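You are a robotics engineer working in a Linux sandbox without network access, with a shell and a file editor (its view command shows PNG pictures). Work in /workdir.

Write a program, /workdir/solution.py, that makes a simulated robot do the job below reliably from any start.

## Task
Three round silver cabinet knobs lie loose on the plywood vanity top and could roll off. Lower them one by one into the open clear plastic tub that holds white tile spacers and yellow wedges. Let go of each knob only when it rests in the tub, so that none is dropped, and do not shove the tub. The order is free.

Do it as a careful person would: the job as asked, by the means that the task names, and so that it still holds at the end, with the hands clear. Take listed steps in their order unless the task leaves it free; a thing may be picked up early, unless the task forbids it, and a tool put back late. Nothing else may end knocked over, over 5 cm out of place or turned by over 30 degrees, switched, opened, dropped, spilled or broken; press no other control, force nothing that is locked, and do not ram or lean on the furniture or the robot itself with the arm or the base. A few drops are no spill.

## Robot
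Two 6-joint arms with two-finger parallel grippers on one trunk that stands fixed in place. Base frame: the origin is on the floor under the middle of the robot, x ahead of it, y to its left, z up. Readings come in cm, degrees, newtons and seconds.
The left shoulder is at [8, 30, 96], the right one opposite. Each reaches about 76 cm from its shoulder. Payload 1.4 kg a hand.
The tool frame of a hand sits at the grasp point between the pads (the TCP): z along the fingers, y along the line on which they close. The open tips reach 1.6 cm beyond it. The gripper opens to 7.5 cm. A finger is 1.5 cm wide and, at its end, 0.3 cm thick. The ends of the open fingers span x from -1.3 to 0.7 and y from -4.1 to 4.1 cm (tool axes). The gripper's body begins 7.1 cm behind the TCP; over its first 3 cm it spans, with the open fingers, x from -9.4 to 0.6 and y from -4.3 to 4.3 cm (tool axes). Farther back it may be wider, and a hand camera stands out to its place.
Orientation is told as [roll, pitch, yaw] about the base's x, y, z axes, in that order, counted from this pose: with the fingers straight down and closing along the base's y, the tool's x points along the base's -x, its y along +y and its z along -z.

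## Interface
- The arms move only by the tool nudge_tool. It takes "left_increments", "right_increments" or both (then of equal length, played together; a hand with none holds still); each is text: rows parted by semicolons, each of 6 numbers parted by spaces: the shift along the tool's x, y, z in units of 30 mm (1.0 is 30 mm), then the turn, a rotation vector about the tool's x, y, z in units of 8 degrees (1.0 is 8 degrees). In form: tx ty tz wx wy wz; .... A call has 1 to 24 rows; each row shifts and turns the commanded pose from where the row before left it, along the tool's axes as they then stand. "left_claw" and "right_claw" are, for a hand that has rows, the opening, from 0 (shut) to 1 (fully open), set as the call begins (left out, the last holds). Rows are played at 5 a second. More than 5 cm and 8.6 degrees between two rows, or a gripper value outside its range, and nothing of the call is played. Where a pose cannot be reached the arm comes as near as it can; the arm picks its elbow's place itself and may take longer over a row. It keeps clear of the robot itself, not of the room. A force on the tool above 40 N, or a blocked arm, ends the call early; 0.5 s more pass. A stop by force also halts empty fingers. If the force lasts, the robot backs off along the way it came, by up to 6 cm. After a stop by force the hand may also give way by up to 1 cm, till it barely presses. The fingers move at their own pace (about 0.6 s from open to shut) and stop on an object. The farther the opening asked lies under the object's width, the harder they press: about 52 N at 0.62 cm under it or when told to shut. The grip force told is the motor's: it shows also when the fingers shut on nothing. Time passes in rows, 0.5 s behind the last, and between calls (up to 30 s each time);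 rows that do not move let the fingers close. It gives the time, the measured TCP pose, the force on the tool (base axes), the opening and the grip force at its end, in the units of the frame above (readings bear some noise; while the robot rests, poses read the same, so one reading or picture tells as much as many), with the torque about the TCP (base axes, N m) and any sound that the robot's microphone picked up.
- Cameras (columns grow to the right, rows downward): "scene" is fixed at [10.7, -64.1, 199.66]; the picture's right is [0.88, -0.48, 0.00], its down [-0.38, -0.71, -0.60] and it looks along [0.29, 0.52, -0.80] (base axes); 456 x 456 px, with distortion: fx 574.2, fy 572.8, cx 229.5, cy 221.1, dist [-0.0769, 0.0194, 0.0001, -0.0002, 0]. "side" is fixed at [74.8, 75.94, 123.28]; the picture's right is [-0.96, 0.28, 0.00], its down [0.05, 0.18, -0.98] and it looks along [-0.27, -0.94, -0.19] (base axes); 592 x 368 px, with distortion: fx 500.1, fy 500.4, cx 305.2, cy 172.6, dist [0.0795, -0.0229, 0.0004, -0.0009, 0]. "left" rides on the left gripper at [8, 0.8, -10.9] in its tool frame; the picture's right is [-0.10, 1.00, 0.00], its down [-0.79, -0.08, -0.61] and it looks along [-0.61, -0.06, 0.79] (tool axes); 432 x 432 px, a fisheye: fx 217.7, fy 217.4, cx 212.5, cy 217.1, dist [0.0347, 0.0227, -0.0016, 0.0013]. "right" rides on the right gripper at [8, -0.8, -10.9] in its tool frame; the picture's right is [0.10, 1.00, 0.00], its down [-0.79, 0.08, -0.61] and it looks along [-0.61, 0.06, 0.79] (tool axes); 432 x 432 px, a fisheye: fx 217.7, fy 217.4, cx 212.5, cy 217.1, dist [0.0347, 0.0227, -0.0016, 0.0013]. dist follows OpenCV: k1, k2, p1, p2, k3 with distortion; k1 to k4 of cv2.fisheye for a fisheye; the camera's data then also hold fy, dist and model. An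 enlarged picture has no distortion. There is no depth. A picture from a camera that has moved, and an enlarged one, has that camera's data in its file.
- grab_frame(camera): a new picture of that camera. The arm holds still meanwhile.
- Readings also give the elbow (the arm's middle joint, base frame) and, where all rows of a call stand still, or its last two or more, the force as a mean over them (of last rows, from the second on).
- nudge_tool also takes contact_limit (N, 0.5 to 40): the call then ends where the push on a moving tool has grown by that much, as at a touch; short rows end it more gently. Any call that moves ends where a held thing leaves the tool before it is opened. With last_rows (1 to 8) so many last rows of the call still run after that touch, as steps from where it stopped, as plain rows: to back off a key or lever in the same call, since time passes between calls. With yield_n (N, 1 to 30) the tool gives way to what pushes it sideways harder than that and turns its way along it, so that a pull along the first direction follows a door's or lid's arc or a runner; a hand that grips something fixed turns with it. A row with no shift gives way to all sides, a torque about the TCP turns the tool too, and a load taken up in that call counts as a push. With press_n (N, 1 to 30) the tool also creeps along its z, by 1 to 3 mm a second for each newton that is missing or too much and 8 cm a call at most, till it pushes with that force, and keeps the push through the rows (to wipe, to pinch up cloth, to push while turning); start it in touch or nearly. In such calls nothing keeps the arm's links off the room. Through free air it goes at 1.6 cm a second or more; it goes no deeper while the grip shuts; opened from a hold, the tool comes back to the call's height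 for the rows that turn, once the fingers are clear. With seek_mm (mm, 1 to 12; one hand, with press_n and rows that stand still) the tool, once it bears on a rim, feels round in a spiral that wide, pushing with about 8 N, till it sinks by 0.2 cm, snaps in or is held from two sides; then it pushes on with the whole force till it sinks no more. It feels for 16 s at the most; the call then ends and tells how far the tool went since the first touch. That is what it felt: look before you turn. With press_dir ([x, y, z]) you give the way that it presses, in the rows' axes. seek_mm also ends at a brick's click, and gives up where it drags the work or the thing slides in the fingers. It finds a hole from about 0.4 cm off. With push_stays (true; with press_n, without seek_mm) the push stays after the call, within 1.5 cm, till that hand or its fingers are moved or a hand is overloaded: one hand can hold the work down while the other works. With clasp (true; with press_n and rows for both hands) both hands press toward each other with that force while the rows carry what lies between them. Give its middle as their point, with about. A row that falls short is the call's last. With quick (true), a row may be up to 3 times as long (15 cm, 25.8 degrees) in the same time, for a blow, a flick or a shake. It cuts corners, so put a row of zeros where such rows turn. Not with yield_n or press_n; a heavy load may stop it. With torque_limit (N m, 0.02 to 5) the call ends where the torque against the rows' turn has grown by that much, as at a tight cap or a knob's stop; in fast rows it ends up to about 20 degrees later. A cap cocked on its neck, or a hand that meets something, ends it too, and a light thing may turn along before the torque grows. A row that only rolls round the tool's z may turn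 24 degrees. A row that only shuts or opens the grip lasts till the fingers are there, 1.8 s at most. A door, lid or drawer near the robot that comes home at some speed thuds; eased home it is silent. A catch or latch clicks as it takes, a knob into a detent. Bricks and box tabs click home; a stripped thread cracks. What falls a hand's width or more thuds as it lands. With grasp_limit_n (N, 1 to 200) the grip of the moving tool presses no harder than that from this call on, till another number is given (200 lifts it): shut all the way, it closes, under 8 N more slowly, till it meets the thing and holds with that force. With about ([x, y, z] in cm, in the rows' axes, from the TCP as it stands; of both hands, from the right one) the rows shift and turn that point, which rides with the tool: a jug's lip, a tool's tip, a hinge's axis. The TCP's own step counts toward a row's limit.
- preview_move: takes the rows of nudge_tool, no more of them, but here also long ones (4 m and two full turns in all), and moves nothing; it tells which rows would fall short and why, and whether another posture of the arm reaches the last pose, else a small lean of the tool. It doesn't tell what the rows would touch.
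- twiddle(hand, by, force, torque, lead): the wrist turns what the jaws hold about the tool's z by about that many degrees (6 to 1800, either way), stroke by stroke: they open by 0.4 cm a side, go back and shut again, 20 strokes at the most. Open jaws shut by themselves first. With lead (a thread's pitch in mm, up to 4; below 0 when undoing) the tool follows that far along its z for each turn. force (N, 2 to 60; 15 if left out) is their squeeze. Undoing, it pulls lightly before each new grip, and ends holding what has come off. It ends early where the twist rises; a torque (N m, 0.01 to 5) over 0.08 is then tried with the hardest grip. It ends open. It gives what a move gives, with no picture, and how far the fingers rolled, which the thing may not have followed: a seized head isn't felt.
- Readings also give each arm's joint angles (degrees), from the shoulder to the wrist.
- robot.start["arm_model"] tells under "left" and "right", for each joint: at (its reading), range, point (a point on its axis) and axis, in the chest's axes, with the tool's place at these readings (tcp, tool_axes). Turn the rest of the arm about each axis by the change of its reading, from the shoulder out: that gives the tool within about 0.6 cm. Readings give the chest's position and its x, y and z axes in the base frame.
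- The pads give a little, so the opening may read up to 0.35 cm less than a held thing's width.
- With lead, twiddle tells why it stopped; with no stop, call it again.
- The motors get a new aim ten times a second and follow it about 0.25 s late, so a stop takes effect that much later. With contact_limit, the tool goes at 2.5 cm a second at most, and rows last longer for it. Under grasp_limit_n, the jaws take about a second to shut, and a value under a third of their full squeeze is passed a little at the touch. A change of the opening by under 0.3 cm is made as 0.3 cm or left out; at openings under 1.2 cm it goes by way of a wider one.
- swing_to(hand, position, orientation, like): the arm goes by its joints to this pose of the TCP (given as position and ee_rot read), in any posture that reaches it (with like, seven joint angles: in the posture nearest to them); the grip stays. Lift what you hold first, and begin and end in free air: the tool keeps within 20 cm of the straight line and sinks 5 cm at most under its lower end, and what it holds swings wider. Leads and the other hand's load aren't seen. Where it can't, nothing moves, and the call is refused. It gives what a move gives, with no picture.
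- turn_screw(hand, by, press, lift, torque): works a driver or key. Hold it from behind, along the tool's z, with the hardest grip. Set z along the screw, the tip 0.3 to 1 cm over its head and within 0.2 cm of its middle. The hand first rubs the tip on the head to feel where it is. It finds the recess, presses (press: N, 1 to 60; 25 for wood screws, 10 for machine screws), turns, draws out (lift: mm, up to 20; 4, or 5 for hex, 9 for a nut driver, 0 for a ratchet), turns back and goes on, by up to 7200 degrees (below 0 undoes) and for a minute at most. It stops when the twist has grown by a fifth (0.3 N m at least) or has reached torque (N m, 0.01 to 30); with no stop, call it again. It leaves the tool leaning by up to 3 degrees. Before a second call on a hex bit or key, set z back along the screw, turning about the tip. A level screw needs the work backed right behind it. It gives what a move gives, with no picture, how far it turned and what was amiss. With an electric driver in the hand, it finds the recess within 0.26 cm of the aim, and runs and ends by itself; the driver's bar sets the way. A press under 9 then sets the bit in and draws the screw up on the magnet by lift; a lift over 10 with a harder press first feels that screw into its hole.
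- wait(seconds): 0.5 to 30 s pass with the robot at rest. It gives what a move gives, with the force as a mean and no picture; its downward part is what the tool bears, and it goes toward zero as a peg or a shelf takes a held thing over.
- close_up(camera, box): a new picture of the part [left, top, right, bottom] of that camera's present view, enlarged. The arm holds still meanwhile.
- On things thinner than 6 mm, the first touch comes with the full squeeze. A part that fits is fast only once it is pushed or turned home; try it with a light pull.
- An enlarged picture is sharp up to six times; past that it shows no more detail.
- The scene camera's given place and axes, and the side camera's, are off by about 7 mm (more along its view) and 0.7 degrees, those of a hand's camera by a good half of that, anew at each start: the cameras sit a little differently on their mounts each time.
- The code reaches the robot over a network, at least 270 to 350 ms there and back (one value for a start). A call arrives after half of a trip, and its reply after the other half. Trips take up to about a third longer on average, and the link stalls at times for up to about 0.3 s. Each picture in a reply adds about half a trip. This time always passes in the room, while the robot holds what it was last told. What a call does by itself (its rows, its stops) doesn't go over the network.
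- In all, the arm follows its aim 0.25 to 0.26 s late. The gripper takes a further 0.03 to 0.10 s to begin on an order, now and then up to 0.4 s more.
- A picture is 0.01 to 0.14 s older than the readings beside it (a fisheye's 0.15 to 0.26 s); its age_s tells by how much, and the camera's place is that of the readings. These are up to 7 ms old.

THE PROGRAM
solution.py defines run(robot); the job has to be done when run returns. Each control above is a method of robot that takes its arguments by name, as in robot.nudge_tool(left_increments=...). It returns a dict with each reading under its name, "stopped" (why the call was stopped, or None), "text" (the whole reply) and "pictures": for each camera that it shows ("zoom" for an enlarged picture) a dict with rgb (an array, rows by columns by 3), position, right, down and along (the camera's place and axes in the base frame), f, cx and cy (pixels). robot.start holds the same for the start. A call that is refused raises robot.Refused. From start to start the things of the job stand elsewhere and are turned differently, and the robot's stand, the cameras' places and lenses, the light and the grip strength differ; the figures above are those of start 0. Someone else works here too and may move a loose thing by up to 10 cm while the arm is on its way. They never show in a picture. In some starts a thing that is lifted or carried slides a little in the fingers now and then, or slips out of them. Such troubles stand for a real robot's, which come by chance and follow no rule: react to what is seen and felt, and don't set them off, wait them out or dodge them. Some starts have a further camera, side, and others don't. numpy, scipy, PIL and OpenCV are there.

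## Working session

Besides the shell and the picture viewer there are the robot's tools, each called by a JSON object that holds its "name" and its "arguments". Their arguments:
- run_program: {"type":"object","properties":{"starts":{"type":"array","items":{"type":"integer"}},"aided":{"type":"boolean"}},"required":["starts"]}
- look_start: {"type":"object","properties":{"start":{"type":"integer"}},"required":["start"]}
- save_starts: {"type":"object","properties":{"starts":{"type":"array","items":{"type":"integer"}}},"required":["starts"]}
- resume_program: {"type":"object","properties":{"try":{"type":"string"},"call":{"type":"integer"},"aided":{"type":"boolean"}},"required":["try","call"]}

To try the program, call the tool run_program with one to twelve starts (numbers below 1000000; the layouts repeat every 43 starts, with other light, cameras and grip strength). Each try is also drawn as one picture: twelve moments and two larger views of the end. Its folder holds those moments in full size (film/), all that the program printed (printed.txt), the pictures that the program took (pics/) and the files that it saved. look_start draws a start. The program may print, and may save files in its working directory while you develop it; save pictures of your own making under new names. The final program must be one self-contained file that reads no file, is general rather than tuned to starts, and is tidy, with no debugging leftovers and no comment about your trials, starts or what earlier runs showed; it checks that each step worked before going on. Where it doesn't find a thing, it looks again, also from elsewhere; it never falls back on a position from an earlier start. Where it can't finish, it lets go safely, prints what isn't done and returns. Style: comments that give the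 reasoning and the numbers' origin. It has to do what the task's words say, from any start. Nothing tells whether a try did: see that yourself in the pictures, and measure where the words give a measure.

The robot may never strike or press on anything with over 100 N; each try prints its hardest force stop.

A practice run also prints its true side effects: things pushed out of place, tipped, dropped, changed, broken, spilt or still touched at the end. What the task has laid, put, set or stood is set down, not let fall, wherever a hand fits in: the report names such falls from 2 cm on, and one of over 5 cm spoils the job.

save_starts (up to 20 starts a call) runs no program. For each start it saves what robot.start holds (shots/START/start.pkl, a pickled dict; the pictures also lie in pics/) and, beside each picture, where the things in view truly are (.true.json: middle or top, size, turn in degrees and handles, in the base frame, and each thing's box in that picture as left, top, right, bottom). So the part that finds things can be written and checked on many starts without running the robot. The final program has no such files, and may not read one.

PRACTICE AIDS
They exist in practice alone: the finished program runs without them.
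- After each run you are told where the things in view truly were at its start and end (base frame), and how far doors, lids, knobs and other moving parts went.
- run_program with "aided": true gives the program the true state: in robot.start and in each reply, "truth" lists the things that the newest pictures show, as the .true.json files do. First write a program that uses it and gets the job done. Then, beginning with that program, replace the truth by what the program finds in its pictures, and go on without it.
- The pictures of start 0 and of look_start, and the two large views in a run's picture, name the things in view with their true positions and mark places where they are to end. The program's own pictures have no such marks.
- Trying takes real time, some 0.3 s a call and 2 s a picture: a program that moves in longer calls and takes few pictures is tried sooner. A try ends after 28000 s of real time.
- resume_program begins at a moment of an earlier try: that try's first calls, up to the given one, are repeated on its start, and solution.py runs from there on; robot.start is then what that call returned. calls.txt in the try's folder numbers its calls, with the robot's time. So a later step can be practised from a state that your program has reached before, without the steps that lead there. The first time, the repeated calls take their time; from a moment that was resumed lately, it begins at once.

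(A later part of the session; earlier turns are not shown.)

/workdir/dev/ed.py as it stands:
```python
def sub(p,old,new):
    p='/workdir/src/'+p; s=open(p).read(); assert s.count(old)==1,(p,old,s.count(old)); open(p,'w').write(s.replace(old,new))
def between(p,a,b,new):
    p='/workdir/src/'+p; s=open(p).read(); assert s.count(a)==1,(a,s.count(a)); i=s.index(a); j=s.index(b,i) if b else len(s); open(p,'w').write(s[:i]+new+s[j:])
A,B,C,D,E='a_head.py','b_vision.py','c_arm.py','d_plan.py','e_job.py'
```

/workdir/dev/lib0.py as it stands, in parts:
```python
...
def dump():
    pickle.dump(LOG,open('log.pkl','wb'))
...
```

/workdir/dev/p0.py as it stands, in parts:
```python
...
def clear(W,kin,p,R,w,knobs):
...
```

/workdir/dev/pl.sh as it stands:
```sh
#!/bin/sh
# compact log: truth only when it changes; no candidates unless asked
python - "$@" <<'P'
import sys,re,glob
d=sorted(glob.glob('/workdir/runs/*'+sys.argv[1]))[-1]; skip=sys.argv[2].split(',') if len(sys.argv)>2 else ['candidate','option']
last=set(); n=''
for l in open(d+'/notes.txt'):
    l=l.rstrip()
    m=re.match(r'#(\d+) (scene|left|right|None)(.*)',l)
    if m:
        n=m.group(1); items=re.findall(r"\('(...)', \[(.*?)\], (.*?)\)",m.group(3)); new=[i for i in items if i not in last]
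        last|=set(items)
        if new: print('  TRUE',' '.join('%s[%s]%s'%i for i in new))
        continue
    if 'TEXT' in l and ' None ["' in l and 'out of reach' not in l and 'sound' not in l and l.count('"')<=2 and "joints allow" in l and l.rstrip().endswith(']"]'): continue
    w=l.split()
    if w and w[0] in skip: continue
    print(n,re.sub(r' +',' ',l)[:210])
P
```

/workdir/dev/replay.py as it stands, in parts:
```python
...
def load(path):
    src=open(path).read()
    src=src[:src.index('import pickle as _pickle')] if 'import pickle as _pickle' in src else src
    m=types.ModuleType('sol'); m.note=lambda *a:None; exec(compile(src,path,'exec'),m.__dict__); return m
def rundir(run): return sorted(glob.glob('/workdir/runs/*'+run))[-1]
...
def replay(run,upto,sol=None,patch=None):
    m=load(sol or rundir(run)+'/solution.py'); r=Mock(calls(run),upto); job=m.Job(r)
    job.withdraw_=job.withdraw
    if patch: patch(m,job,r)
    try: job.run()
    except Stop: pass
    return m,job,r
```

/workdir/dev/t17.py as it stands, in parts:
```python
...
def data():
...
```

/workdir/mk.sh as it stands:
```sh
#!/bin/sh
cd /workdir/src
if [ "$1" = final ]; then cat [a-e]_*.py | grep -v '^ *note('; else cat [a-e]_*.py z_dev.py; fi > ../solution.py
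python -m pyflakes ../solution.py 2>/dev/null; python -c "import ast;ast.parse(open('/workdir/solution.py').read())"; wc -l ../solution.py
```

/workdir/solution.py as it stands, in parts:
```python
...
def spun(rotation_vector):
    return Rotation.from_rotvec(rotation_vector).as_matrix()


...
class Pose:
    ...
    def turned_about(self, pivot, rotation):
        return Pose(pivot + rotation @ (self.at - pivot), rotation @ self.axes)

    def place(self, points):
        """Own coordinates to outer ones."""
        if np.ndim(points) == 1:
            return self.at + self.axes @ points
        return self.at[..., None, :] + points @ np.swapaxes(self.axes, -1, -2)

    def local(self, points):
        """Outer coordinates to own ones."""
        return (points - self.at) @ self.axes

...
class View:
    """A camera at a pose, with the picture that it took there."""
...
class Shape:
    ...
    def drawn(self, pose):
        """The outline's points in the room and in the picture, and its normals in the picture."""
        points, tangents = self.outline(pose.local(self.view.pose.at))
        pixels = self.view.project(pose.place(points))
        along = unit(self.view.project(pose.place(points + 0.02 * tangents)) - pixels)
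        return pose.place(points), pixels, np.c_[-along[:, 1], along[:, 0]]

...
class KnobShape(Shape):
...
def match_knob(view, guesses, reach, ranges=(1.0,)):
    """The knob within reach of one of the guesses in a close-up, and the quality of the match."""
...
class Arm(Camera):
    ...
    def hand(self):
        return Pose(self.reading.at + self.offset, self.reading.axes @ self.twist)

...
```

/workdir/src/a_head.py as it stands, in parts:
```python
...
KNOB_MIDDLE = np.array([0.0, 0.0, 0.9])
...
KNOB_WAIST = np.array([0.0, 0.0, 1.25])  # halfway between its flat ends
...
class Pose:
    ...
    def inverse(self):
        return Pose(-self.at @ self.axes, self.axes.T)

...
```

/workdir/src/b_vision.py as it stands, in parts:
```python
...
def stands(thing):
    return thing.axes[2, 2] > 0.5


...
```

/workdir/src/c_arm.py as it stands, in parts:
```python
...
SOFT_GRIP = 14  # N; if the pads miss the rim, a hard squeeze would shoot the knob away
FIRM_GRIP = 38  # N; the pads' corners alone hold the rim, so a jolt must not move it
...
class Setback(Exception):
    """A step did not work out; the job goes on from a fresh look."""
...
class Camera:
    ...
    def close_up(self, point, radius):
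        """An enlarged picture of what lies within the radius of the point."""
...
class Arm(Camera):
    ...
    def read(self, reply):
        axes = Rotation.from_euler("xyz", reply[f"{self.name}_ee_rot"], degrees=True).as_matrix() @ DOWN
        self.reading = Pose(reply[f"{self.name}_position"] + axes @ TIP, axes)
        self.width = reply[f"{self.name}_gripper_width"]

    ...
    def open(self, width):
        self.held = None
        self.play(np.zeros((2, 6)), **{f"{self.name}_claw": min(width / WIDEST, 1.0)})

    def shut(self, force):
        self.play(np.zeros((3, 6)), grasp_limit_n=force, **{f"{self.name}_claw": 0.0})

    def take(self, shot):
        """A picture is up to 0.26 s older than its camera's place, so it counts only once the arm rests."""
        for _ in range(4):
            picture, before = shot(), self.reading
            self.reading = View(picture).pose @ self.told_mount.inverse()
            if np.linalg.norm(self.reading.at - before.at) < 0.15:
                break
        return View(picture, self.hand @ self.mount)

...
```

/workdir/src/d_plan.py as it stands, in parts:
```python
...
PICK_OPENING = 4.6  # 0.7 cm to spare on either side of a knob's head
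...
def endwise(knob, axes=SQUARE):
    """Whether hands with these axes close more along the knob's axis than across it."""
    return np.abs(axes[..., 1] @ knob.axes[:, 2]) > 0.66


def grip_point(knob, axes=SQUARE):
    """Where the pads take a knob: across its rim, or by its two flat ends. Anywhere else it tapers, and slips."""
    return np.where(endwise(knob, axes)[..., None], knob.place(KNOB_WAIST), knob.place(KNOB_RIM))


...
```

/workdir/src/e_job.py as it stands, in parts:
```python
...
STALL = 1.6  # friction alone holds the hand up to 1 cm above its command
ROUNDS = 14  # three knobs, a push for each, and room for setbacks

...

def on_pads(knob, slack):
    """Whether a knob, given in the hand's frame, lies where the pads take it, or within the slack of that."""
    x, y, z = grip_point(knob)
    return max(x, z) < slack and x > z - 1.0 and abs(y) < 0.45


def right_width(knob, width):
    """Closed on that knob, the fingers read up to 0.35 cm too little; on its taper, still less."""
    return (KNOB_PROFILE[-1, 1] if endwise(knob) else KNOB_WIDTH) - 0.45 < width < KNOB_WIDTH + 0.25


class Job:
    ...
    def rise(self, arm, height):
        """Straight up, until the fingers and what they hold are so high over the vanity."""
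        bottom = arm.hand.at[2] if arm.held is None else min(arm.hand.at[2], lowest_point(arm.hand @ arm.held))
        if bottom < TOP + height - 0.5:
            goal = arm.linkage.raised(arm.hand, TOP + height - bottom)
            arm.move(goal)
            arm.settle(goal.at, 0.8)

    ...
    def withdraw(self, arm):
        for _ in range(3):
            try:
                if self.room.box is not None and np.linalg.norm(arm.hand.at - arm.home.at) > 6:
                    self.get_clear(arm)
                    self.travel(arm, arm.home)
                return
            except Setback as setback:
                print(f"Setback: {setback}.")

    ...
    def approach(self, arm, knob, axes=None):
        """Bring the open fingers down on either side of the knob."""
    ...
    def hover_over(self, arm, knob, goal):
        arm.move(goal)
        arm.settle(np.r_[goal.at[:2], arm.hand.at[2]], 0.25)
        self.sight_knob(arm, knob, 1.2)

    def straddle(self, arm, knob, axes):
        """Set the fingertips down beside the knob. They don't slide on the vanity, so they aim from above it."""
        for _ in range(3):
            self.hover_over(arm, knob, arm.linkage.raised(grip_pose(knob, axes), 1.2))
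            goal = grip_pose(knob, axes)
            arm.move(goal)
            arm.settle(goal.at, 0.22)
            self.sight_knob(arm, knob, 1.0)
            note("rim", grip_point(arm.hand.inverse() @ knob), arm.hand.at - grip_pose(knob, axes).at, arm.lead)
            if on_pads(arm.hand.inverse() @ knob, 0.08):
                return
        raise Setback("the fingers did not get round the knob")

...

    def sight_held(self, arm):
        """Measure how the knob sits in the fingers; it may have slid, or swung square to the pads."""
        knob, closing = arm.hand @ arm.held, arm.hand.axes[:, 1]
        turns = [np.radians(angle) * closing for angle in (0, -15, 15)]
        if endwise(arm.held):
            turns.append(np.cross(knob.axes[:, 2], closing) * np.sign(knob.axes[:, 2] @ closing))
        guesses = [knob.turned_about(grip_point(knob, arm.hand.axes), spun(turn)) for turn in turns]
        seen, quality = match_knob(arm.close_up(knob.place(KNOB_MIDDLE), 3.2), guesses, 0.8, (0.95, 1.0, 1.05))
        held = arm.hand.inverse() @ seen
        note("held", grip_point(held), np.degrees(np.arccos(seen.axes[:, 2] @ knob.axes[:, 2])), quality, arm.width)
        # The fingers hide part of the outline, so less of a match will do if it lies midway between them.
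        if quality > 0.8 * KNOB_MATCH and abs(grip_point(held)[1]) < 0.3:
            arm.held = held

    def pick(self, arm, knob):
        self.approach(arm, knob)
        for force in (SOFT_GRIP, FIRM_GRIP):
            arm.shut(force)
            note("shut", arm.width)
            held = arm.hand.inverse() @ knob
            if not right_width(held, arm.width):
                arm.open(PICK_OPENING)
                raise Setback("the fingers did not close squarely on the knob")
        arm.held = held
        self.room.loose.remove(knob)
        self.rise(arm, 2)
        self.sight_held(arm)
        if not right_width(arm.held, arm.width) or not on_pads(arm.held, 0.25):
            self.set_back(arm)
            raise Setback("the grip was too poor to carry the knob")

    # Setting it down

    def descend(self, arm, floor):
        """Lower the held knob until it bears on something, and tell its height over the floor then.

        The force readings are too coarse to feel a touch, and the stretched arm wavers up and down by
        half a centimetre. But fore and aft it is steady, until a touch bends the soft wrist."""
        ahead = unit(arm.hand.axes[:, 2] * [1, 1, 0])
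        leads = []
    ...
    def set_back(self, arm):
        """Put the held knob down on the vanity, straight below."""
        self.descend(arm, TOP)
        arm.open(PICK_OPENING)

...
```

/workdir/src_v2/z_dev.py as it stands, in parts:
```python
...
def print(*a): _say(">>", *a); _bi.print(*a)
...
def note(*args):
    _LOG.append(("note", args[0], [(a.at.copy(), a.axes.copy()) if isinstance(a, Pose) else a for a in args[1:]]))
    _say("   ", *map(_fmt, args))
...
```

```bash
cd /workdir/dev; cat > g1.py <<'P'
import re,glob,sys,numpy as np
rows=[]
for d in sorted(glob.glob('/workdir/runs/0*')):
    if int(d.split('/')[-1][:3])<int(sys.argv[1]): continue
    try: T=open(d+'/notes.txt').read().split('\n')
    except Exception: continue
    cur=None; rim=None
    for l in T:
        w=l.split()
        if not w: continue
        nums=lambda s:[float(x) for x in re.findall(r'-?\d+\.?\d*',s)]
        if w[0]=='rim': rim=nums(l)
        elif w[0]=='pick': tilt=nums(l.split(' t')[-1])[0]; arm=w[1][0]
        elif w[0]=='shut':
            if cur is None or len(cur['w'])==2: cur=dict(run=d.split('/')[-1],rim=rim,w=[],held=None,out='?',tilt=tilt,arm=arm); rows.append(cur)
            cur['w'].append(float(w[1]))
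        elif w[0]=='held' and cur is not None:
            if cur['held'] is None: cur['held']=nums(l)
            if cur['out']=='?': cur['last']=nums(l)[-1]
        elif cur is not None and cur['out']=='?':
            if 'slipped' in l: cur['out']='SLIP'
            elif 'TEST' in l: cur['out']='test'
            elif w[0]=='stowed': cur['out']='ok'
            elif 'squarely' in l or 'too poor' in l: cur['out']='rej'
out=[]
for r in rows:
    if len(r['w'])<2 or r['held'] is None: continue
    x,y,z=r['rim'][:3]; t=np.radians(r['tilt'])
    ahead=z*np.sin(t)-x*np.cos(t); up=-z*np.cos(t)-x*np.sin(t)
    out.append((ahead,'%s %s t%.0f ahead %5.2f up %.2f y %5.2f | %.2f %.2f d%.2f last %.2f | turn %4.1f %s'%(r['run'],r['arm'],r['tilt'],ahead,up,y,*r['w'],r['w'][0]-r['w'][1],r['last'],r['held'][3],r['out'])))
for _,s in sorted(out): print(s)
P
python g1.py 15
```

```text
015_start13 r t50 ahead -0.23 up 0.25 y  0.09 | 3.01 2.91 d0.10 last 2.88 | turn  1.8 ok
026_start14 r t42 ahead -0.14 up 0.25 y -0.10 | 3.00 2.81 d0.19 last 2.81 | turn  6.2 SLIP
026_start5 l t40 ahead -0.13 up 0.28 y -0.06 | 3.06 2.98 d0.08 last 2.89 | turn  3.6 test
026_start5 l t40 ahead -0.08 up 0.28 y  0.06 | 2.89 2.86 d0.03 last 2.86 | turn  0.2 test
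021_start14 r t45 ahead -0.07 up 0.86 y  0.09 | 2.81 2.77 d0.04 last 2.77 | turn  0.4 SLIP
018_start5 r t40 ahead -0.06 up 0.20 y  0.15 | 2.89 2.86 d0.03 last 2.85 | turn  0.5 ok
021_start16 r t40 ahead -0.05 up 0.22 y  0.10 | 3.07 3.02 d0.05 last 3.02 | turn  0.8 ok
021_start6 r t48 ahead -0.01 up 0.25 y  0.18 | 3.04 3.00 d0.04 last 2.77 | turn  6.4 ok
018_start16 r t40 ahead -0.01 up 0.26 y  0.04 | 3.07 3.02 d0.05 last 3.02 | turn  1.4 ok
018_start5 l t40 ahead  0.00 up 0.26 y  0.03 | 2.95 2.90 d0.05 last 2.89 | turn  0.1 ok
015_start2 l t40 ahead  0.01 up 0.23 y -0.11 | 2.94 2.90 d0.04 last 2.87 | turn  0.5 ok
015_start13 r t40 ahead  0.01 up 0.24 y  0.03 | 3.04 2.98 d0.06 last 2.94 | turn  0.4 ok
026_start5 l t40 ahead  0.03 up 0.26 y -0.09 | 2.92 2.89 d0.03 last 2.89 | turn  6.0 test
021_start19 l t40 ahead  0.04 up 0.25 y -0.02 | 2.86 2.81 d0.05 last 2.81 | turn  1.3 ok
015_start2 l t42 ahead  0.04 up 0.21 y  0.01 | 2.90 2.87 d0.03 last 2.87 | turn  0.5 ok
021_start14 r t45 ahead  0.05 up 0.70 y -0.13 | 2.85 2.81 d0.04 last 2.81 | turn  0.4 SLIP
026_start19 l t48 ahead  0.05 up 0.26 y -0.10 | 3.07 3.04 d0.03 last 3.04 | turn  0.1 SLIP
021_start9 r t40 ahead  0.05 up 0.20 y -0.04 | 3.06 3.02 d0.04 last 3.02 | turn  1.1 ok
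026_start9 l t50 ahead  0.05 up 0.28 y  0.03 | 2.92 2.87 d0.05 last 2.86 | turn  0.3 ok
018_start5 l t40 ahead  0.06 up 0.26 y  0.05 | 2.91 2.87 d0.04 last 2.87 | turn  0.0 ok
021_start9 r t48 ahead  0.06 up 0.24 y -0.06 | 3.04 2.98 d0.06 last 2.98 | turn  0.3 ok
020_start7 l t48 ahead  0.07 up 0.24 y -0.11 | 3.02 2.95 d0.07 last 2.95 | turn  0.2 ok
018_start3 l t40 ahead  0.07 up 0.19 y -0.01 | 2.92 2.88 d0.04 last 2.88 | turn  0.0 ok
026_start5 l t42 ahead  0.08 up 0.27 y -0.14 | 3.07 3.03 d0.04 last 3.03 | turn  0.1 ok
015_start13 l t40 ahead  0.08 up 0.23 y  0.03 | 2.91 2.85 d0.06 last 2.88 | turn  0.4 ok
021_start6 r t42 ahead  0.08 up 1.11 y  0.10 | 2.85 2.85 d0.00 last 2.85 | turn  0.1 SLIP
015_start2 l t42 ahead  0.09 up 0.22 y -0.00 | 2.84 2.81 d0.03 last 2.81 | turn  0.7 ok
021_start0 l t42 ahead  0.09 up 0.23 y -0.15 | 2.87 2.81 d0.06 last 2.81 | turn  1.0 ok
020_start7 l t40 ahead  0.10 up 0.23 y  0.02 | 3.02 2.99 d0.03 last 2.95 | turn  0.9 ok
015_start19 l t40 ahead  0.10 up 0.24 y  0.05 | 2.91 2.86 d0.05 last 2.86 | turn  0.8 ok
015_start19 l t48 ahead  0.10 up 0.25 y -0.17 | 3.07 3.04 d0.03 last 3.04 | turn  0.3 ok
026_start19 l t45 ahead  0.11 up 1.14 y  0.16 | 2.86 2.81 d0.05 last 2.81 | turn  2.2 SLIP
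026_start19 l t40 ahead  0.11 up 0.26 y -0.04 | 2.91 2.86 d0.05 last 2.86 | turn  0.1 test
021_start6 r t42 ahead  0.11 up 0.22 y -0.19 | 2.92 2.89 d0.03 last 2.89 | turn  0.0 SLIP
015_start6 r t45 ahead  0.11 up 0.24 y -0.04 | 3.04 3.00 d0.04 last 3.00 | turn  0.1 ok
021_start0 l t40 ahead  0.11 up 0.25 y  0.23 | 2.85 2.81 d0.04 last 2.81 | turn  0.6 ok
018_start0 l t42 ahead  0.12 up 0.26 y -0.06 | 2.87 2.81 d0.06 last 2.81 | turn  0.6 ok
018_start16 r t40 ahead  0.12 up 0.23 y -0.17 | 2.86 2.81 d0.05 last 2.81 | turn  0.2 ok
026_start19 r t40 ahead  0.12 up 0.15 y  0.05 | 3.07 3.02 d0.05 last 3.02 | turn  0.7 test
026_start9 r t42 ahead  0.13 up 0.19 y  0.11 | 3.02 2.98 d0.04 last 2.94 | turn  0.3 ok
020_start0 l t42 ahead  0.13 up 0.26 y  0.17 | 2.89 2.83 d0.06 last 2.83 | turn  0.2 ok
015_start19 l t40 ahead  0.13 up 0.24 y  0.05 | 2.94 2.89 d0.05 last 2.89 | turn  0.1 ok
021_start19 l t48 ahead  0.14 up 0.27 y -0.11 | 3.07 3.04 d0.03 last 3.04 | turn  0.6 ok
021_start6 r t40 ahead  0.14 up 0.24 y  0.09 | 3.08 3.04 d0.04 last 3.04 | turn  0.3 ok
021_start14 r t40 ahead  0.15 up 0.23 y -0.05 | 3.04 3.00 d0.04 last 3.00 | turn  0.5 ok
020_start16 r t40 ahead  0.15 up 0.24 y -0.20 | 3.07 3.02 d0.05 last 3.02 | turn  0.3 ok
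026_start19 l t42 ahead  0.15 up 1.15 y  0.24 | 2.86 2.83 d0.03 last 2.83 | turn  2.2 ok
020_start0 l t40 ahead  0.15 up 0.26 y  0.07 | 2.85 2.81 d0.04 last 2.81 | turn  0.1 ok
015_start6 r t40 ahead  0.16 up 0.23 y  0.07 | 3.08 3.04 d0.04 last 3.04 | turn  0.2 ok
021_start16 r t40 ahead  0.16 up 0.23 y -0.31 | 2.86 2.81 d0.05 last 2.81 | turn  0.4 ok
026_start19 r t40 ahead  0.16 up 0.25 y -0.07 | 3.07 3.02 d0.05 last 3.02 | turn  0.9 test
021_start6 r t40 ahead  0.16 up 1.11 y -0.17 | 2.89 2.73 d0.16 last 2.69 | turn  4.9 ok
020_start7 l t40 ahead  0.16 up 0.24 y  0.04 | 2.92 2.88 d0.04 last 2.84 | turn  0.1 ok
026_start9 l t48 ahead  0.17 up 0.27 y  0.05 | 2.86 2.81 d0.05 last 2.81 | turn  0.6 test
020_start16 r t40 ahead  0.17 up 0.21 y  0.01 | 2.98 2.93 d0.05 last 2.90 | turn  0.2 ok
020_start16 r t40 ahead  0.17 up 0.22 y -0.14 | 2.90 2.87 d0.03 last 2.86 | turn  0.1 ok
015_start6 r t42 ahead  0.17 up 0.17 y -0.00 | 3.00 2.92 d0.08 last 2.89 | turn  0.4 ok
021_start9 r t40 ahead  0.18 up 0.18 y -0.06 | 2.95 2.90 d0.05 last 2.86 | turn  0.2 ok
026_start14 r t40 ahead  0.18 up 0.27 y -0.19 | 3.04 3.00 d0.04 last 3.00 | turn 15.9 ok
026_start19 l t40 ahead  0.19 up 0.24 y  0.11 | 2.86 2.81 d0.05 last 2.81 | turn 15.8 ok
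018_start0 l t40 ahead  0.20 up 0.22 y -0.01 | 3.08 3.02 d0.06 last 3.02 | turn  0.3 ok
026_start14 r t40 ahead  0.21 up 0.25 y -0.08 | 2.92 2.89 d0.03 last 2.89 | turn  0.4 test
021_start19 r t40 ahead  0.21 up 0.24 y -0.01 | 3.07 3.02 d0.05 last 3.02 | turn  0.8 ok
020_start14 r t42 ahead  0.21 up 0.18 y -0.04 | 2.96 2.92 d0.04 last 2.89 | turn  0.1 ok
018_start3 l t40 ahead  0.21 up 0.26 y -0.05 | 3.04 3.00 d0.04 last 3.00 | turn  0.3 ok
021_start14 r t40 ahead  0.22 up 0.14 y -0.03 | 3.08 3.04 d0.04 last 3.04 | turn  0.2 SLIP
021_start14 r t40 ahead  0.23 up 0.24 y  0.15 | 2.96 2.85 d0.11 last 2.85 | turn  0.8 ok
021_start16 r t40 ahead  0.23 up 0.22 y -0.08 | 2.88 2.86 d0.02 last 2.86 | turn  0.1 ok
018_start16 r t40 ahead  0.23 up 0.24 y -0.08 | 2.87 2.81 d0.06 last 2.81 | turn  0.6 ok
020_start0 l t40 ahead  0.23 up 0.25 y  0.01 | 3.08 3.02 d0.06 last 3.02 | turn  0.2 ok
026_start5 l t40 ahead  0.23 up 0.25 y -0.02 | 2.90 2.87 d0.03 last 2.87 | turn  0.1 ok
026_start9 r t40 ahead  0.24 up 0.20 y  0.02 | 3.04 2.99 d0.05 last 2.99 | turn  0.8 test
026_start19 l t40 ahead  0.24 up 0.23 y  0.06 | 2.94 2.89 d0.05 last 1.69 | turn  1.7 SLIP
021_start0 l t40 ahead  0.25 up 0.25 y -0.00 | 3.08 3.02 d0.06 last 3.02 | turn  0.2 SLIP
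026_start14 r t40 ahead  0.25 up 0.26 y -0.09 | 3.04 3.00 d0.04 last 3.00 | turn  0.1 test
018_start3 r t40 ahead  0.26 up 0.27 y -0.13 | 3.04 2.96 d0.08 last 2.68 | turn  2.7 ok
026_start14 r t40 ahead  0.26 up 0.25 y  0.00 | 2.92 2.89 d0.03 last 2.85 | turn 15.4 ok
026_start19 l t40 ahead  0.27 up 0.22 y -0.07 | 2.86 2.81 d0.05 last 2.81 | turn  0.4 ok
026_start14 r t40 ahead  0.27 up 0.25 y -0.04 | 2.89 2.85 d0.04 last 2.85 | turn 17.8 ok
026_start9 r t40 ahead  0.27 up 0.19 y -0.20 | 2.94 2.90 d0.04 last 2.87 | turn  0.0 ok
026_start14 r t40 ahead  0.30 up 0.24 y -0.11 | 3.08 3.04 d0.04 last 3.04 | turn  0.4 test
020_start14 r t40 ahead  0.30 up 0.25 y -0.06 | 3.08 3.04 d0.04 last 3.04 | turn  0.2 ok
026_start5 l t40 ahead  0.33 up 0.25 y  0.11 | 2.94 2.90 d0.04 last 2.87 | turn  1.4 ok
018_start0 l t40 ahead  0.33 up 0.26 y  0.03 | 2.85 2.81 d0.04 last 2.81 | turn  0.0 ok
020_start14 r t40 ahead  0.34 up 0.25 y -0.04 | 2.92 2.89 d0.03 last 2.89 | turn  0.5 ok
026_start9 r t40 ahead  0.34 up 0.20 y  0.03 | 3.06 3.02 d0.04 last 3.02 | turn  0.8 test
026_start14 r t40 ahead  0.41 up 0.25 y -0.11 | 2.96 2.85 d0.11 last 2.85 | turn  3.3 SLIP
```

```bash
cd /workdir/dev; cat > a8.py <<'P'
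from replay import *
import cv2
ims=[]; data=[]
def patch(m,job,r):
    sh0=job.sight_held
    def sight_held(arm):
        knob=arm.hand@arm.held; before=arm.held; hand=arm.hand
        cu=arm.close_up; got={}
        def c(*a): got['v']=cu(*a); return got['v']
        arm.close_up=c
        try: sh0(arm)
        finally: arm.close_up=cu
        T=[t for t in r.L[r.n][2].get('truth',[]) if 'knob' in t['name']]
        t=min(T,key=lambda t:np.linalg.norm(t['centre']-knob.at)) if T else None
        data.append((RUN,r.n,got['v'].picture,(got['v'].pose.at,got['v'].pose.axes),(arm.hand.at,arm.hand.axes),(before.at,before.axes),(arm.held.at,arm.held.axes),t,arm.width))
    job.sight_held=sight_held
import io,contextlib
for RUN in sys.argv[1:]:
    src=open(rundir(RUN)+'/solution.py').read()
    with contextlib.redirect_stdout(io.StringIO()):
        try: replay(RUN,1000,patch=patch)
        except AssertionError as e: sys.stderr.write('diverged %s\n'%e)
    pickle.dump(data,open('/tmp/held_%s.pkl'%RUN,'wb')); data.clear()
P
nproc; for r in 026_start9 026_start14 026_start19 026_start5 021_start14 021_start6 021_start16 021_start9; do OMP_NUM_THREADS=1 python a8.py $r & done; wait; ls -la /tmp/held_*
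```

```text
2
-rw-r--r-- 1 agent agent 5049072 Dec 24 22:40 /tmp/held_021_start14.pkl
-rw-r--r-- 1 agent agent 5048769 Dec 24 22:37 /tmp/held_021_start16.pkl
-rw-r--r-- 1 agent agent 6170874 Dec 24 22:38 /tmp/held_021_start6.pkl
-rw-r--r-- 1 agent agent 5048768 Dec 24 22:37 /tmp/held_021_start9.pkl
-rw-r--r-- 1 agent agent 7854043 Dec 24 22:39 /tmp/held_026_start14.pkl
-rw-r--r-- 1 agent agent 8414945 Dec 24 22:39 /tmp/held_026_start19.pkl
-rw-r--r-- 1 agent agent 7853743 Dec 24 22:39 /tmp/held_026_start5.pkl
-rw-r--r-- 1 agent agent 6731937 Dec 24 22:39 /tmp/held_026_start9.pkl
```

```bash
cd /workdir/dev; cat > a9.py <<'P'
from replay import *
import cv2
m=load('/workdir/solution.py'); P=m.Pose; ims=[]
for f in sorted(glob.glob('/tmp/held_*.pkl')):
  for run,n,pic,vp,hand,before,after,t,w in pickle.load(open(f,'rb')):
    v=m.View(pic,P(*vp)); hand=P(*hand); knob=hand@P(*before); res=[]
    for a in (0,-15,15):
        g=knob.turned_about(knob.place(m.KNOB_RIM),m.spun(np.radians(a)*hand.axes[:,1]))
        res.append(m.match_knob(v,[g],0.8,(0.95,1,1.05)))
    tilt=lambda k:np.degrees(np.arccos(k.axes[2,2]))
    best=max(range(3),key=lambda i:res[i][1])
    if best or abs(tilt(res[0][0])-t['tilt'])>5:
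        print(run,n,'true',t['tilt'],'prior %.0f'%tilt(knob),' | '.join('%.0f q%.2f %s'%(tilt(k),q,hand.local(k.place(m.KNOB_RIM))) for k,q in res),w)
        if best and len(ims)<6 and run.startswith('026'):
            im=cv2.resize(v.rgb.astype(np.uint8)[...,::-1],(480,480)); s=480/v.size[0]
            for (k,_),col in ((res[0],(0,255,0)),(res[best],(255,0,255))):
                for p in m.KnobShape(v).drawn(k)[1]: cv2.circle(im,tuple(((p+0.5)*s).astype(int)),1,col,-1)
            ims.append(im)
cv2.imwrite('/workdir/v/a.png',np.vstack([np.hstack(ims[:3]),np.hstack(ims[3:6])]))
P
python a9.py
```

```text
021_start14 95 true 0 prior 1 1 q0.40 [-0.32  0.01 -0.02] | 6 q0.40 [-0.63  0.03  0.31] | 14 q0.41 [-0.26 -0.   -0.11] 3.04
021_start14 123 true 1 prior 1 2 q0.35 [-0.36  0.02 -0.04] | 13 q0.30 [-0.86  0.06  0.44] | 10 q0.36 [-0.93  0.08  0.82] 2.85
021_start14 127 true 8 prior 8 8 q0.36 [-0.31 -0.01 -0.09] | 15 q0.41 [-0.69  0.04  0.32] | 6 q0.39 [-0.29 -0.01 -0.17] 2.85
021_start14 140 true 3 prior 5 5 q0.21 [-0.33 -0.01 -0.06] | 16 q0.25 [-0.86  0.08  0.42] | 14 q0.40 [ 0.11 -0.04 -0.56] 2.85
021_start14 238 true 3 prior 3 3 q0.36 [-0.27  0.   -0.14] | 15 q0.27 [-0.43  0.04 -0.02] | 16 q0.37 [-0.01 -0.02 -0.44] 3.0
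021_start14 252 true 5 prior 3 3 q0.33 [-0.27  0.   -0.12] | 5 q0.34 [-0.65  0.04  0.28] | 19 q0.30 [-0.06  0.01 -0.37] 3.0
021_start16 40 true 2 prior 1 2 q0.40 [-0.16  0.   -0.23] | 9 q0.35 [-0.59  0.04  0.24] | 16 q0.41 [-0.09 -0.01 -0.3 ] 3.02
021_start16 43 true 20 prior 26 26 q0.32 [-0.17  0.01 -0.21] | 32 q0.27 [-0.54  0.03  0.23] | 11 q0.29 [-0.3   0.06  0.09] 3.02
021_start16 90 true 1 prior 1 1 q0.39 [-0.18 -0.   -0.16] | 7 q0.40 [-0.49  0.04  0.18] | 13 q0.38 [-0.15 -0.   -0.25] 2.86
021_start16 93 true 19 prior 18 19 q0.33 [-0.19 -0.01 -0.17] | 32 q0.31 [-0.61  0.05  0.11] | 3 q0.34 [-0.22  0.04 -0.01] 2.86
021_start16 150 true 0 prior 1 1 q0.36 [-0.27  0.01 -0.08] | 10 q0.38 [-0.72  0.09  0.4 ] | 12 q0.31 [-0.27  0.02 -0.14] 2.81
021_start16 156 true 21 prior 22 22 q0.34 [-0.26  0.01 -0.09] | 30 q0.39 [-0.64  0.06  0.33] | 10 q0.35 [-0.69  0.15  0.63] 2.81
021_start16 166 true 17 prior 18 18 q0.31 [-0.24  0.01 -0.11] | 30 q0.32 [-0.64  0.06  0.22] | 4 q0.25 [-0.16  0.02 -0.23] 2.81
021_start6 52 true 21 prior 21 22 q0.33 [ 0.21 -0.04 -0.29] | 25 q0.34 [ 0.08 -0.05 -0.14] | 10 q0.22 [ 0.04 -0.05 -0.01] 2.77
021_start6 249 true 0 prior 0 0 q0.37 [-0.08  0.04 -0.28] | 13 q0.29 [-0.03  0.03 -0.71] | 16 q0.45 [-0.12  0.09 -0.13] 2.89
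021_start6 359 true 135 prior 135 134 q0.44 [-0.83  0.05 -1.08] | 140 q0.38 [-0.94  0.11 -1.1 ] | 134 q0.46 [-0.82  0.04 -1.08] 2.69
021_start9 155 true 0 prior 0 0 q0.31 [-0.15 -0.01 -0.18] | 10 q0.27 [-0.39  0.   -0.09] | 14 q0.37 [-0.58  0.07  0.57] 2.9
021_start9 158 true 11 prior 11 11 q0.32 [-0.14 -0.02 -0.2 ] | 27 q0.29 [-0.09 -0.05 -0.7 ] | 7 q0.33 [ 0.13 -0.03 -0.52] 2.88
021_start9 212 true 2 prior 1 2 q0.41 [-0.19  0.   -0.16] | 8 q0.42 [-0.5   0.02  0.19] | 13 q0.41 [-0.12  0.   -0.3 ] 3.02
026_start14 133 true 1 prior 1 1 q0.41 [-0.35  0.01 -0.05] | 6 q0.42 [-0.66  0.03  0.3 ] | 14 q0.37 [-0.28  0.   -0.14] 3.0
026_start14 223 true 0 prior 0 0 q0.28 [-0.24 -0.   -0.14] | 13 q0.27 [-0.79  0.08  0.33] | 16 q0.30 [-0.12  0.02 -0.27] 3.0
026_start14 228 true 2 prior 16 18 q0.27 [-0.38  0.    0.29] | 2 q0.38 [-0.25 -0.01 -0.13] | 27 q0.29 [-0.37  0.03 -0.01] 3.0
026_start14 288 true 6 prior 0 6 q0.31 [ 0.18 -0.06 -0.29] | 8 q0.31 [-0.23 -0.07  0.22] | 16 q0.35 [ 0.29 -0.08 -0.41] 2.81
026_start14 316 true 0 prior 0 0 q0.27 [-0.35  0.02 -0.01] | 12 q0.31 [-0.77  0.05  0.34] | 12 q0.38 [-0.93  0.11  0.83] 2.85
026_start14 371 true 0 prior 0 0 q0.28 [-0.32  0.   -0.07] | 12 q0.32 [-0.75  0.06  0.28] | 15 q0.33 [-0.33  0.02 -0.03] 2.89
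026_start14 375 true 3 prior 13 15 q0.27 [-0.09 -0.01 -0.34] | 3 q0.37 [-0.33  0.   -0.06] | 30 q0.31 [-0.77  0.12  0.38] 2.89
026_start19 33 true 2 prior 2 2 q0.37 [-0.29  0.01 -0.09] | 17 q0.28 [-0.51  0.    0.2 ] | 12 q0.39 [-0.41 -0.01  0.04] 2.86
026_start19 65 true 2 prior 2 2 q0.42 [-0.25  0.01 -0.04] | 9 q0.43 [-0.62  0.06  0.39] | 12 q0.42 [-0.19  0.01 -0.17] 3.02
026_start19 236 true 0 prior 4 6 q0.13 [ 0.32 -0.68 -0.81] | 19 q0.11 [-0.57 -0.71 -0.05] | 11 q0.10 [ 0.23 -0.77 -0.73] 1.69
026_start19 261 true 1 prior 1 1 q0.35 [-0.28  0.   -0.09] | 10 q0.32 [-0.76 -0.06  0.43] | 15 q0.41 [-0.16 -0.02 -0.22] 2.81
026_start19 265 true 18 prior 3 2 q0.38 [ 0.02  0.01 -0.44] | 18 q0.29 [-0.24  0.01 -0.14] | 8 q0.28 [-0.33  0.03  0.01] 2.81
026_start19 274 true 15 prior 3 3 q0.25 [-0.21 -0.06  0.01] | 13 q0.28 [-0.27 -0.01 -0.04] | 19 q0.20 [-0.14  0.02 -0.06] 2.81
026_start19 315 true 21 prior 21 21 q0.33 [-0.33  0.01 -0.05] | 27 q0.38 [-0.64 -0.02  0.31] | 7 q0.39 [-0.33 -0.01  0.12] 2.81
026_start19 325 true 19 prior 6 8 q0.33 [-0.6  -0.02  0.49] | 20 q0.28 [-0.36 -0.   -0.01] | 8 q0.24 [-0.64 -0.04  0.38] 2.81
026_start5 46 true 2 prior 2 2 q0.37 [-0.21 -0.01 -0.17] | 8 q0.38 [-0.55 -0.04  0.23] | 10 q0.33 [-0.23 -0.01 -0.21] 2.89
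026_start5 83 true 5 prior 3 5 q0.53 [ 0.06 -0.05 -0.28] | 9 q0.55 [-0.19 -0.09  0.  ] | 10 q0.33 [ 0.02 -0.05 -0.3 ] 2.89
026_start5 119 true 2 prior 2 2 q0.35 [-0.09  0.02 -0.28] | 9 q0.35 [-0.44 -0.01  0.12] | 9 q0.33 [-0.2   0.01 -0.23] 2.86
026_start5 198 true 16 prior 17 17 q0.36 [-0.18  0.   -0.21] | 25 q0.33 [-0.63 -0.03  0.31] | 1 q0.37 [-0.11 -0.03 -0.28] 3.03
026_start5 251 true 2 prior 2 3 q0.38 [-0.21 -0.01 -0.15] | 9 q0.38 [-0.56 -0.05  0.26] | 10 q0.38 [-0.24 -0.02 -0.18] 2.9
026_start5 255 true 23 prior 23 23 q0.36 [-0.17 -0.   -0.19] | 31 q0.37 [-0.51 -0.04  0.16] | 10 q0.36 [-0.28 -0.05  0.16] 2.89
026_start5 311 true 25 prior 25 24 q0.30 [-0.17  0.02 -0.2 ] | 32 q0.29 [-0.5  -0.    0.14] | 10 q0.35 [-0.24 -0.02  0.03] 2.87
026_start5 320 true 22 prior 9 11 q0.36 [-0.67 -0.03  0.6 ] | 24 q0.35 [-0.19  0.02 -0.2 ] | 2 q0.38 [ 0.11  0.03 -0.52] 2.87
026_start9 131 true 1 prior 0 1 q0.36 [-0.28  0.   -0.08] | 8 q0.32 [-0.6   0.03  0.25] | 14 q0.40 [-0.62  0.05  0.56] 2.99
026_start9 251 true 1 prior 1 1 q0.40 [-0.24  0.01 -0.06] | 10 q0.40 [-0.59  0.05  0.28] | 12 q0.38 [-0.18  0.01 -0.21] 2.89
026_start9 255 true 17 prior 17 17 q0.37 [-0.19  0.01 -0.11] | 25 q0.37 [-0.56  0.05  0.27] | 4 q0.30 [-0.11  0.   -0.26] 2.87
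026_start9 264 true 13 prior 14 14 q0.34 [-0.18  0.01 -0.12] | 23 q0.32 [-0.5   0.04  0.19] | 2 q0.36 [-0.51 -0.    0.52] 2.87
026_start9 314 true 5 prior 7 7 q0.28 [-0.2  -0.01 -0.08] | 15 q0.29 [-0.6   0.01  0.39] | 10 q0.29 [-0.01 -0.04 -0.29] 2.94
```

View /workdir/v/a.png

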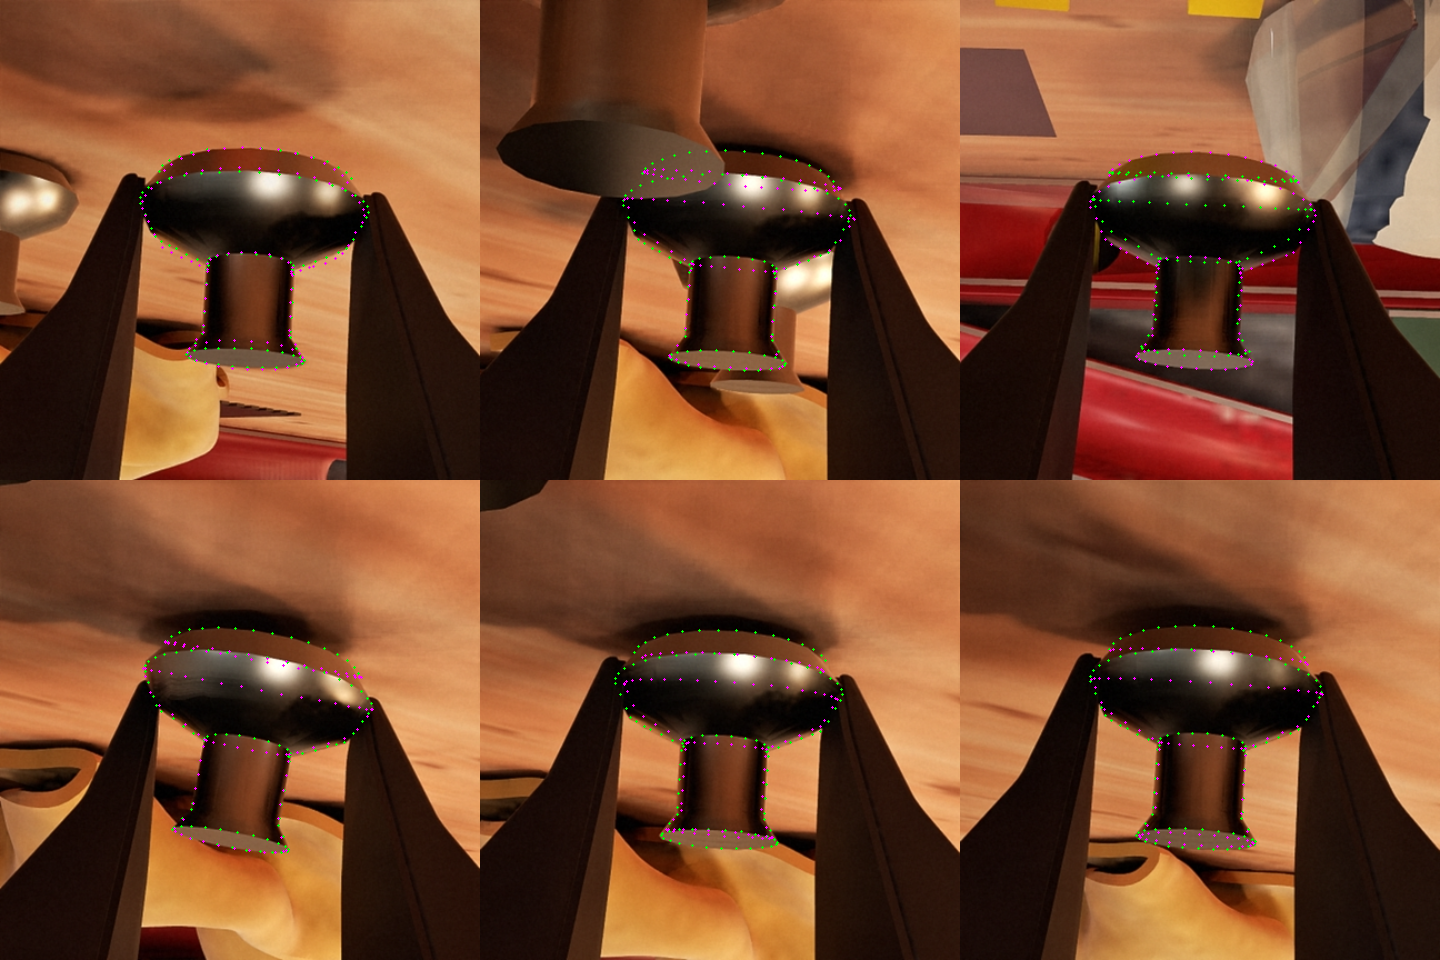

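```bash
cd /workdir/dev; cat > e33.py <<'P'
from ed import *
between(E,'def on_pads(','def right_width(','''def on_pads(knob, slack=0.0):
    """Whether a knob, given in the hand's frame, lies where the pads take it, or within the slack of that.

    A standing knob's rim is only 0.4 cm up, where the pads' corners are 0.5 cm wide."""
    x, y, z = grip_point(knob)
    return x < slack - 0.13 and z < slack + 0.03 and x > z - 1.0 and abs(y) < 0.45


''')
sub(E,'''        for _ in range(3):
            self.hover_over(arm, knob, arm.linkage.raised''','''        for _ in range(4):
            self.hover_over(arm, knob, arm.linkage.raised''')
sub(E,'on_pads(arm.hand.inverse() @ knob, 0.08)','on_pads(arm.hand.inverse() @ knob)')
between(E,'    def sight_held(','        seen, quality = match_knob(arm.close_up(knob.place(KNOB_MIDDLE), 3.2)','''    def sight_held(self, arm):
        """Measure how the knob sits in the fingers; it may have slid, or swung square to the pads."""
        knob, closing = arm.hand @ arm.held, arm.hand.axes[:, 1]
        guesses = [knob]
        if endwise(arm.held):
            swing = np.cross(knob.axes[:, 2], closing) * np.sign(knob.axes[:, 2] @ closing)
            guesses.append(knob.turned_about(knob.place(KNOB_WAIST), spun(swing)))
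''')
between(E,'    def pick(','    # Setting it down','''    def pick(self, arm, knob):
        self.approach(arm, knob)
        arm.shut(SOFT_GRIP)
        note("shut", arm.width)
        # The pads give 0.05 cm more under the firm grip. More than that, and a low rim is creeping off them.
        least = arm.width - 0.09 if stands(knob) else 0

        def holds(held):
            return arm.width > least and right_width(held, arm.width)

        if holds(arm.hand.inverse() @ knob):
            arm.shut(FIRM_GRIP)
            note("shut", arm.width)
        if not holds(arm.hand.inverse() @ knob):
            arm.open(PICK_OPENING)
            raise Setback("the fingers did not close squarely on the knob")
        arm.held = arm.hand.inverse() @ knob
        self.room.loose.remove(knob)
        self.rise(arm, 2)
        self.sight_held(arm)
        if not holds(arm.held) or not on_pads(arm.held, 0.15):
            self.set_back(arm)
            raise Setback("the grip was too poor to carry the knob")

''')
sub(E,'ROUNDS = 14','ROUNDS = 18')
P
python e33.py; cd ..; ./mk.sh; dev/pl.sh 026_start5 candidate,ways,look,stayed,box | awk '$1>=155 && $1<=215 || /TRUE/' | sed -n '/^155/,/^214  *stowed/p' | cut -c1-200
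```

```text
1627 ../solution.py
155  held [-0.22 -0. -0.17] 0.12 0.38 3.03
155  drop [ 0. -0. 2.93] <[62.5 2.65 92.76] h-16 t47.5> <[ 62.42 2.69 100.63] h-17 t54.8> 0.51
155  via left <[ 49.03 0.9 100.63] h-27 t44.3>
155  via left <[ 54.77 5.03 100.63] h-17 t54.8>
  TRUE cab[52.8, 2.7, 102.0]11
158  held [-0.22 0. -0.17] 0.25 0.36 3.03
159  tub sight <[62.96 2.89 88.76] yaw158 ax[ 1. -2.2]> 0.46 <[62.48 2.66 89.6 ] yaw163 ax[0. 0.]> <[ 54.53 4.95 100.51] h-17 t54.1> 1.50
159  learnt [0.06 1.36 1.82] [ 3.27 -6.03 -4.32]
159  drop [-0.75 -0. 2.87] <[63.23 2.35 92.77] h-26 t50.5> <[ 63.15 2.39 100.7 ] h-26 t57.9> 0.38
159  via left <[ 63.15 2.39 100.7 ] h-26 t57.9>
  TRUE cab[61.5, 0.2, 102.5]15
  TRUE cab[61.3, 0.3, 101.8]14
163  tub sight <[62.61 3.2 89.69] yaw158 ax[-0.3 0.3]> 0.38 <[62.48 2.66 89.6 ] yaw158 ax[0. 0.]> <[ 62.76 2.42 101.13] h-26 t57.8> 0.96
163  learnt [-0.01 0.76 1.73] [ 3.22 -5.67 -4.21]
163  drop [-0.75 -0. 2.87] <[63.21 2.36 92.74] h-26 t49.0> <[ 63.13 2.4 100.67] h-26 t56.4> 0.48
  TRUE cab[61.8, 0.9, 98.4]10
166  tub sight <[62.53 2.55 89.92] yaw158 ax[1. 0.9]> 0.47 <[62.48 2.66 89.6 ] yaw158 ax[0. 0.]> <[63.29 2.26 97.86] h-26 t53.5> 0.00
166  learnt [-0.16 0.76 1.41] [ 2.58 -6.05 -3.45]
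  TRUE cab[61.6, 1.1, 96.1]7
168  tub sight <[62.31 2.7 89.07] yaw158 ax[ 1.1 -0.2]> 0.44 <[62.48 2.66 89.6 ] yaw158 ax[0. 0.]> <[63.14 2.33 95.35] h-26 t51.3> 0.00
168  learnt [-0.08 0.74 1.96] [ 2.36 -6.92 -3.27]
  TRUE cab[61.6, 1.2, 96.0]7
169  held [-0.23 0.01 -0.17] 0.20 0.31 3.03
169  lower [63.2 2.32 95.88] [0.32 0.18 0.29] 3.06 0.00
169  lower [63.22 2.46 94.23] [0.27 0.05 0.93] 1.45 -0.00
169  lower [63.23 2.4 94.41] [0.23 0.12 0.27] 1.63 0.05
169  lower [63.15 2.48 93.85] [0.29 0.06 0.29] 1.07 -0.02
169  lower [63.19 2.44 93.76] [0.23 0.11 0.03] 0.98 0.05
169  lower [62.99 2.56 92.49] [ 0.41 -0. 0.97] -0.24 -0.15
169  lower [63.94 2.05 94.19] [-0.56 0.51 -0.93] 1.37 0.94
169 >> Setback: the knob did not come to rest on the wedges.
169  via left <[ 49.19 0.78 103.43] h-28 t47.7>
169  via left <[49.19 0.78 94.14] h-28 t47.7>
  TRUE cab[48.5, -1.1, 95.1]3
182  tub scene <[62.5 2.65 89.6 ] yaw163 ax[0. 0.]> 0.41
182  drop [-3. 3.2 3.26] <[64.18 -1.53 93.33] h-36 t58.0> <[ 64.07 -1.47 100.87] h-35 t64.7> 0.74
182  via left <[ 49.2 0.61 100.87] h-28 t47.9>
182  via left <[ 57.54 3.15 100.87] h-35 t64.7>
  TRUE cab[55.8, 1.9, 101.7]19
186  held [-0.19 0.01 -0.2 ] 0.68 0.40 3.03
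187  tub sight <[62.62 1.87 89.74] yaw158 ax[-0.6 0.1]> 0.44 <[62.48 2.66 89.6 ] yaw158 ax[0. 0.]> <[ 57.15 3.14 100.88] h-35 t64.2> 1.50
187  learnt [-0.13 1.5 1.86] [ 2.47 -6.47 -3.43]
187  drop [-3. 3.2 3.26] <[64.21 -1.56 93.33] h-36 t58.0> <[ 64.1 -1.5 100.87] h-35 t64.6> 0.70
187  via left <[ 64.1 -1.5 100.87] h-35 t64.6>
  TRUE cab[62.6, -3.0, 102.9]20
  TRUE cab[62.5, -2.9, 102.4]20
191  tub sight <[62.94 3.23 89.72] yaw157 ax[-0.6 0.6]> 0.43 <[62.48 2.66 89.6 ] yaw158 ax[0. 0.]> <[ 63.92 -1.21 101.66] h-35 t64.6> 0.88
191  learnt [-0.48 0.83 1.7 ] [ 2.47 -5.81 -3.34]
191  drop [-3. 3.2 3.26] <[64.16 -1.58 93.33] h-36 t58.0> <[ 64.04 -1.52 100.87] h-35 t64.7> 0.67
  TRUE cab[62.8, -3.0, 98.8]18
195  tub sight <[62.53 2.89 89.56] yaw158 ax[-0.1 0.2]> 0.43 <[62.48 2.66 89.6 ] yaw157 ax[0. 0.]> <[63.94 -1.66 97.88] h-35 t62.0> 0.00
195  learnt [-0.52 0.58 1.73] [ 2.44 -5.66 -3.28]
  TRUE cab[63.1, -2.6, 96.8]16
197  tub sight <[62.37 2.68 89.64] yaw157 ax[0.1 0.2]> 0.42 <[62.48 2.66 89.6 ] yaw158 ax[0. 0.]> <[64.11 -1.53 95.96] h-35 t59.9> 0.00
197  learnt [-0.42 0.54 1.68] [ 2.35 -5.66 -3.14]
198  held [-0.18 0. -0.21] 0.18 0.36 3.03
198  lower [64.21 -1.57 95.91] [0.32 0.02 0.01] 2.53 0.00
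198  lower [64.32 -1.51 95.08] [ 0.18 -0.02 -0.01] 1.72 0.04
198  lower [64.32 -1.62 94.61] [ 0.16 0.1 -0.11] 1.26 0.09
198  lower [64.31 -1.49 94.28] [ 0.15 -0.02 -0.19] 0.93 0.01
198  lower [64.29 -1.49 93.97] [ 0.16 -0.01 -0.2 ] 0.63 0.00
198  lower [64.28 -1.51 93.95] [ 0.16 0.01 -0.39] 0.61 0.02
198  lower [64.24 -1.48 93.33] [ 0.18 -0.01 0.03] 0.00 -0.01
198  lower [64.24 -1.46 93.31] [ 0.17 -0.02 -0.15] -0.01 -0.01
198  lower [64.24 -1.46 93.3 ] [ 0.16 -0.02 -0.34] -0.03 0.00
198  lower [64.28 -1.48 93.16] [ 0.1 0.01 -0.4 ] -0.16 0.06
198  lower [64.31 -1.47 93.16] [ 0.06 0.01 -0.6 ] -0.16 0.09
198  lower [64.33 -1.48 93.19] [ 0.03 0.03 -0.84] -0.14 0.13
198  lower [64.43 -1.54 93.12] [-0.08 0.09 -0.97] -0.21 0.26
  TRUE cab[63.3, -2.6, 93.9]7
214  stowed <[64.45 -1.54 93. ] yaw-8 ax[-12.3 8.1]> <[64.32 -1.56 92.81] yaw0 ax[-7.8 1.4]> 0.51
```

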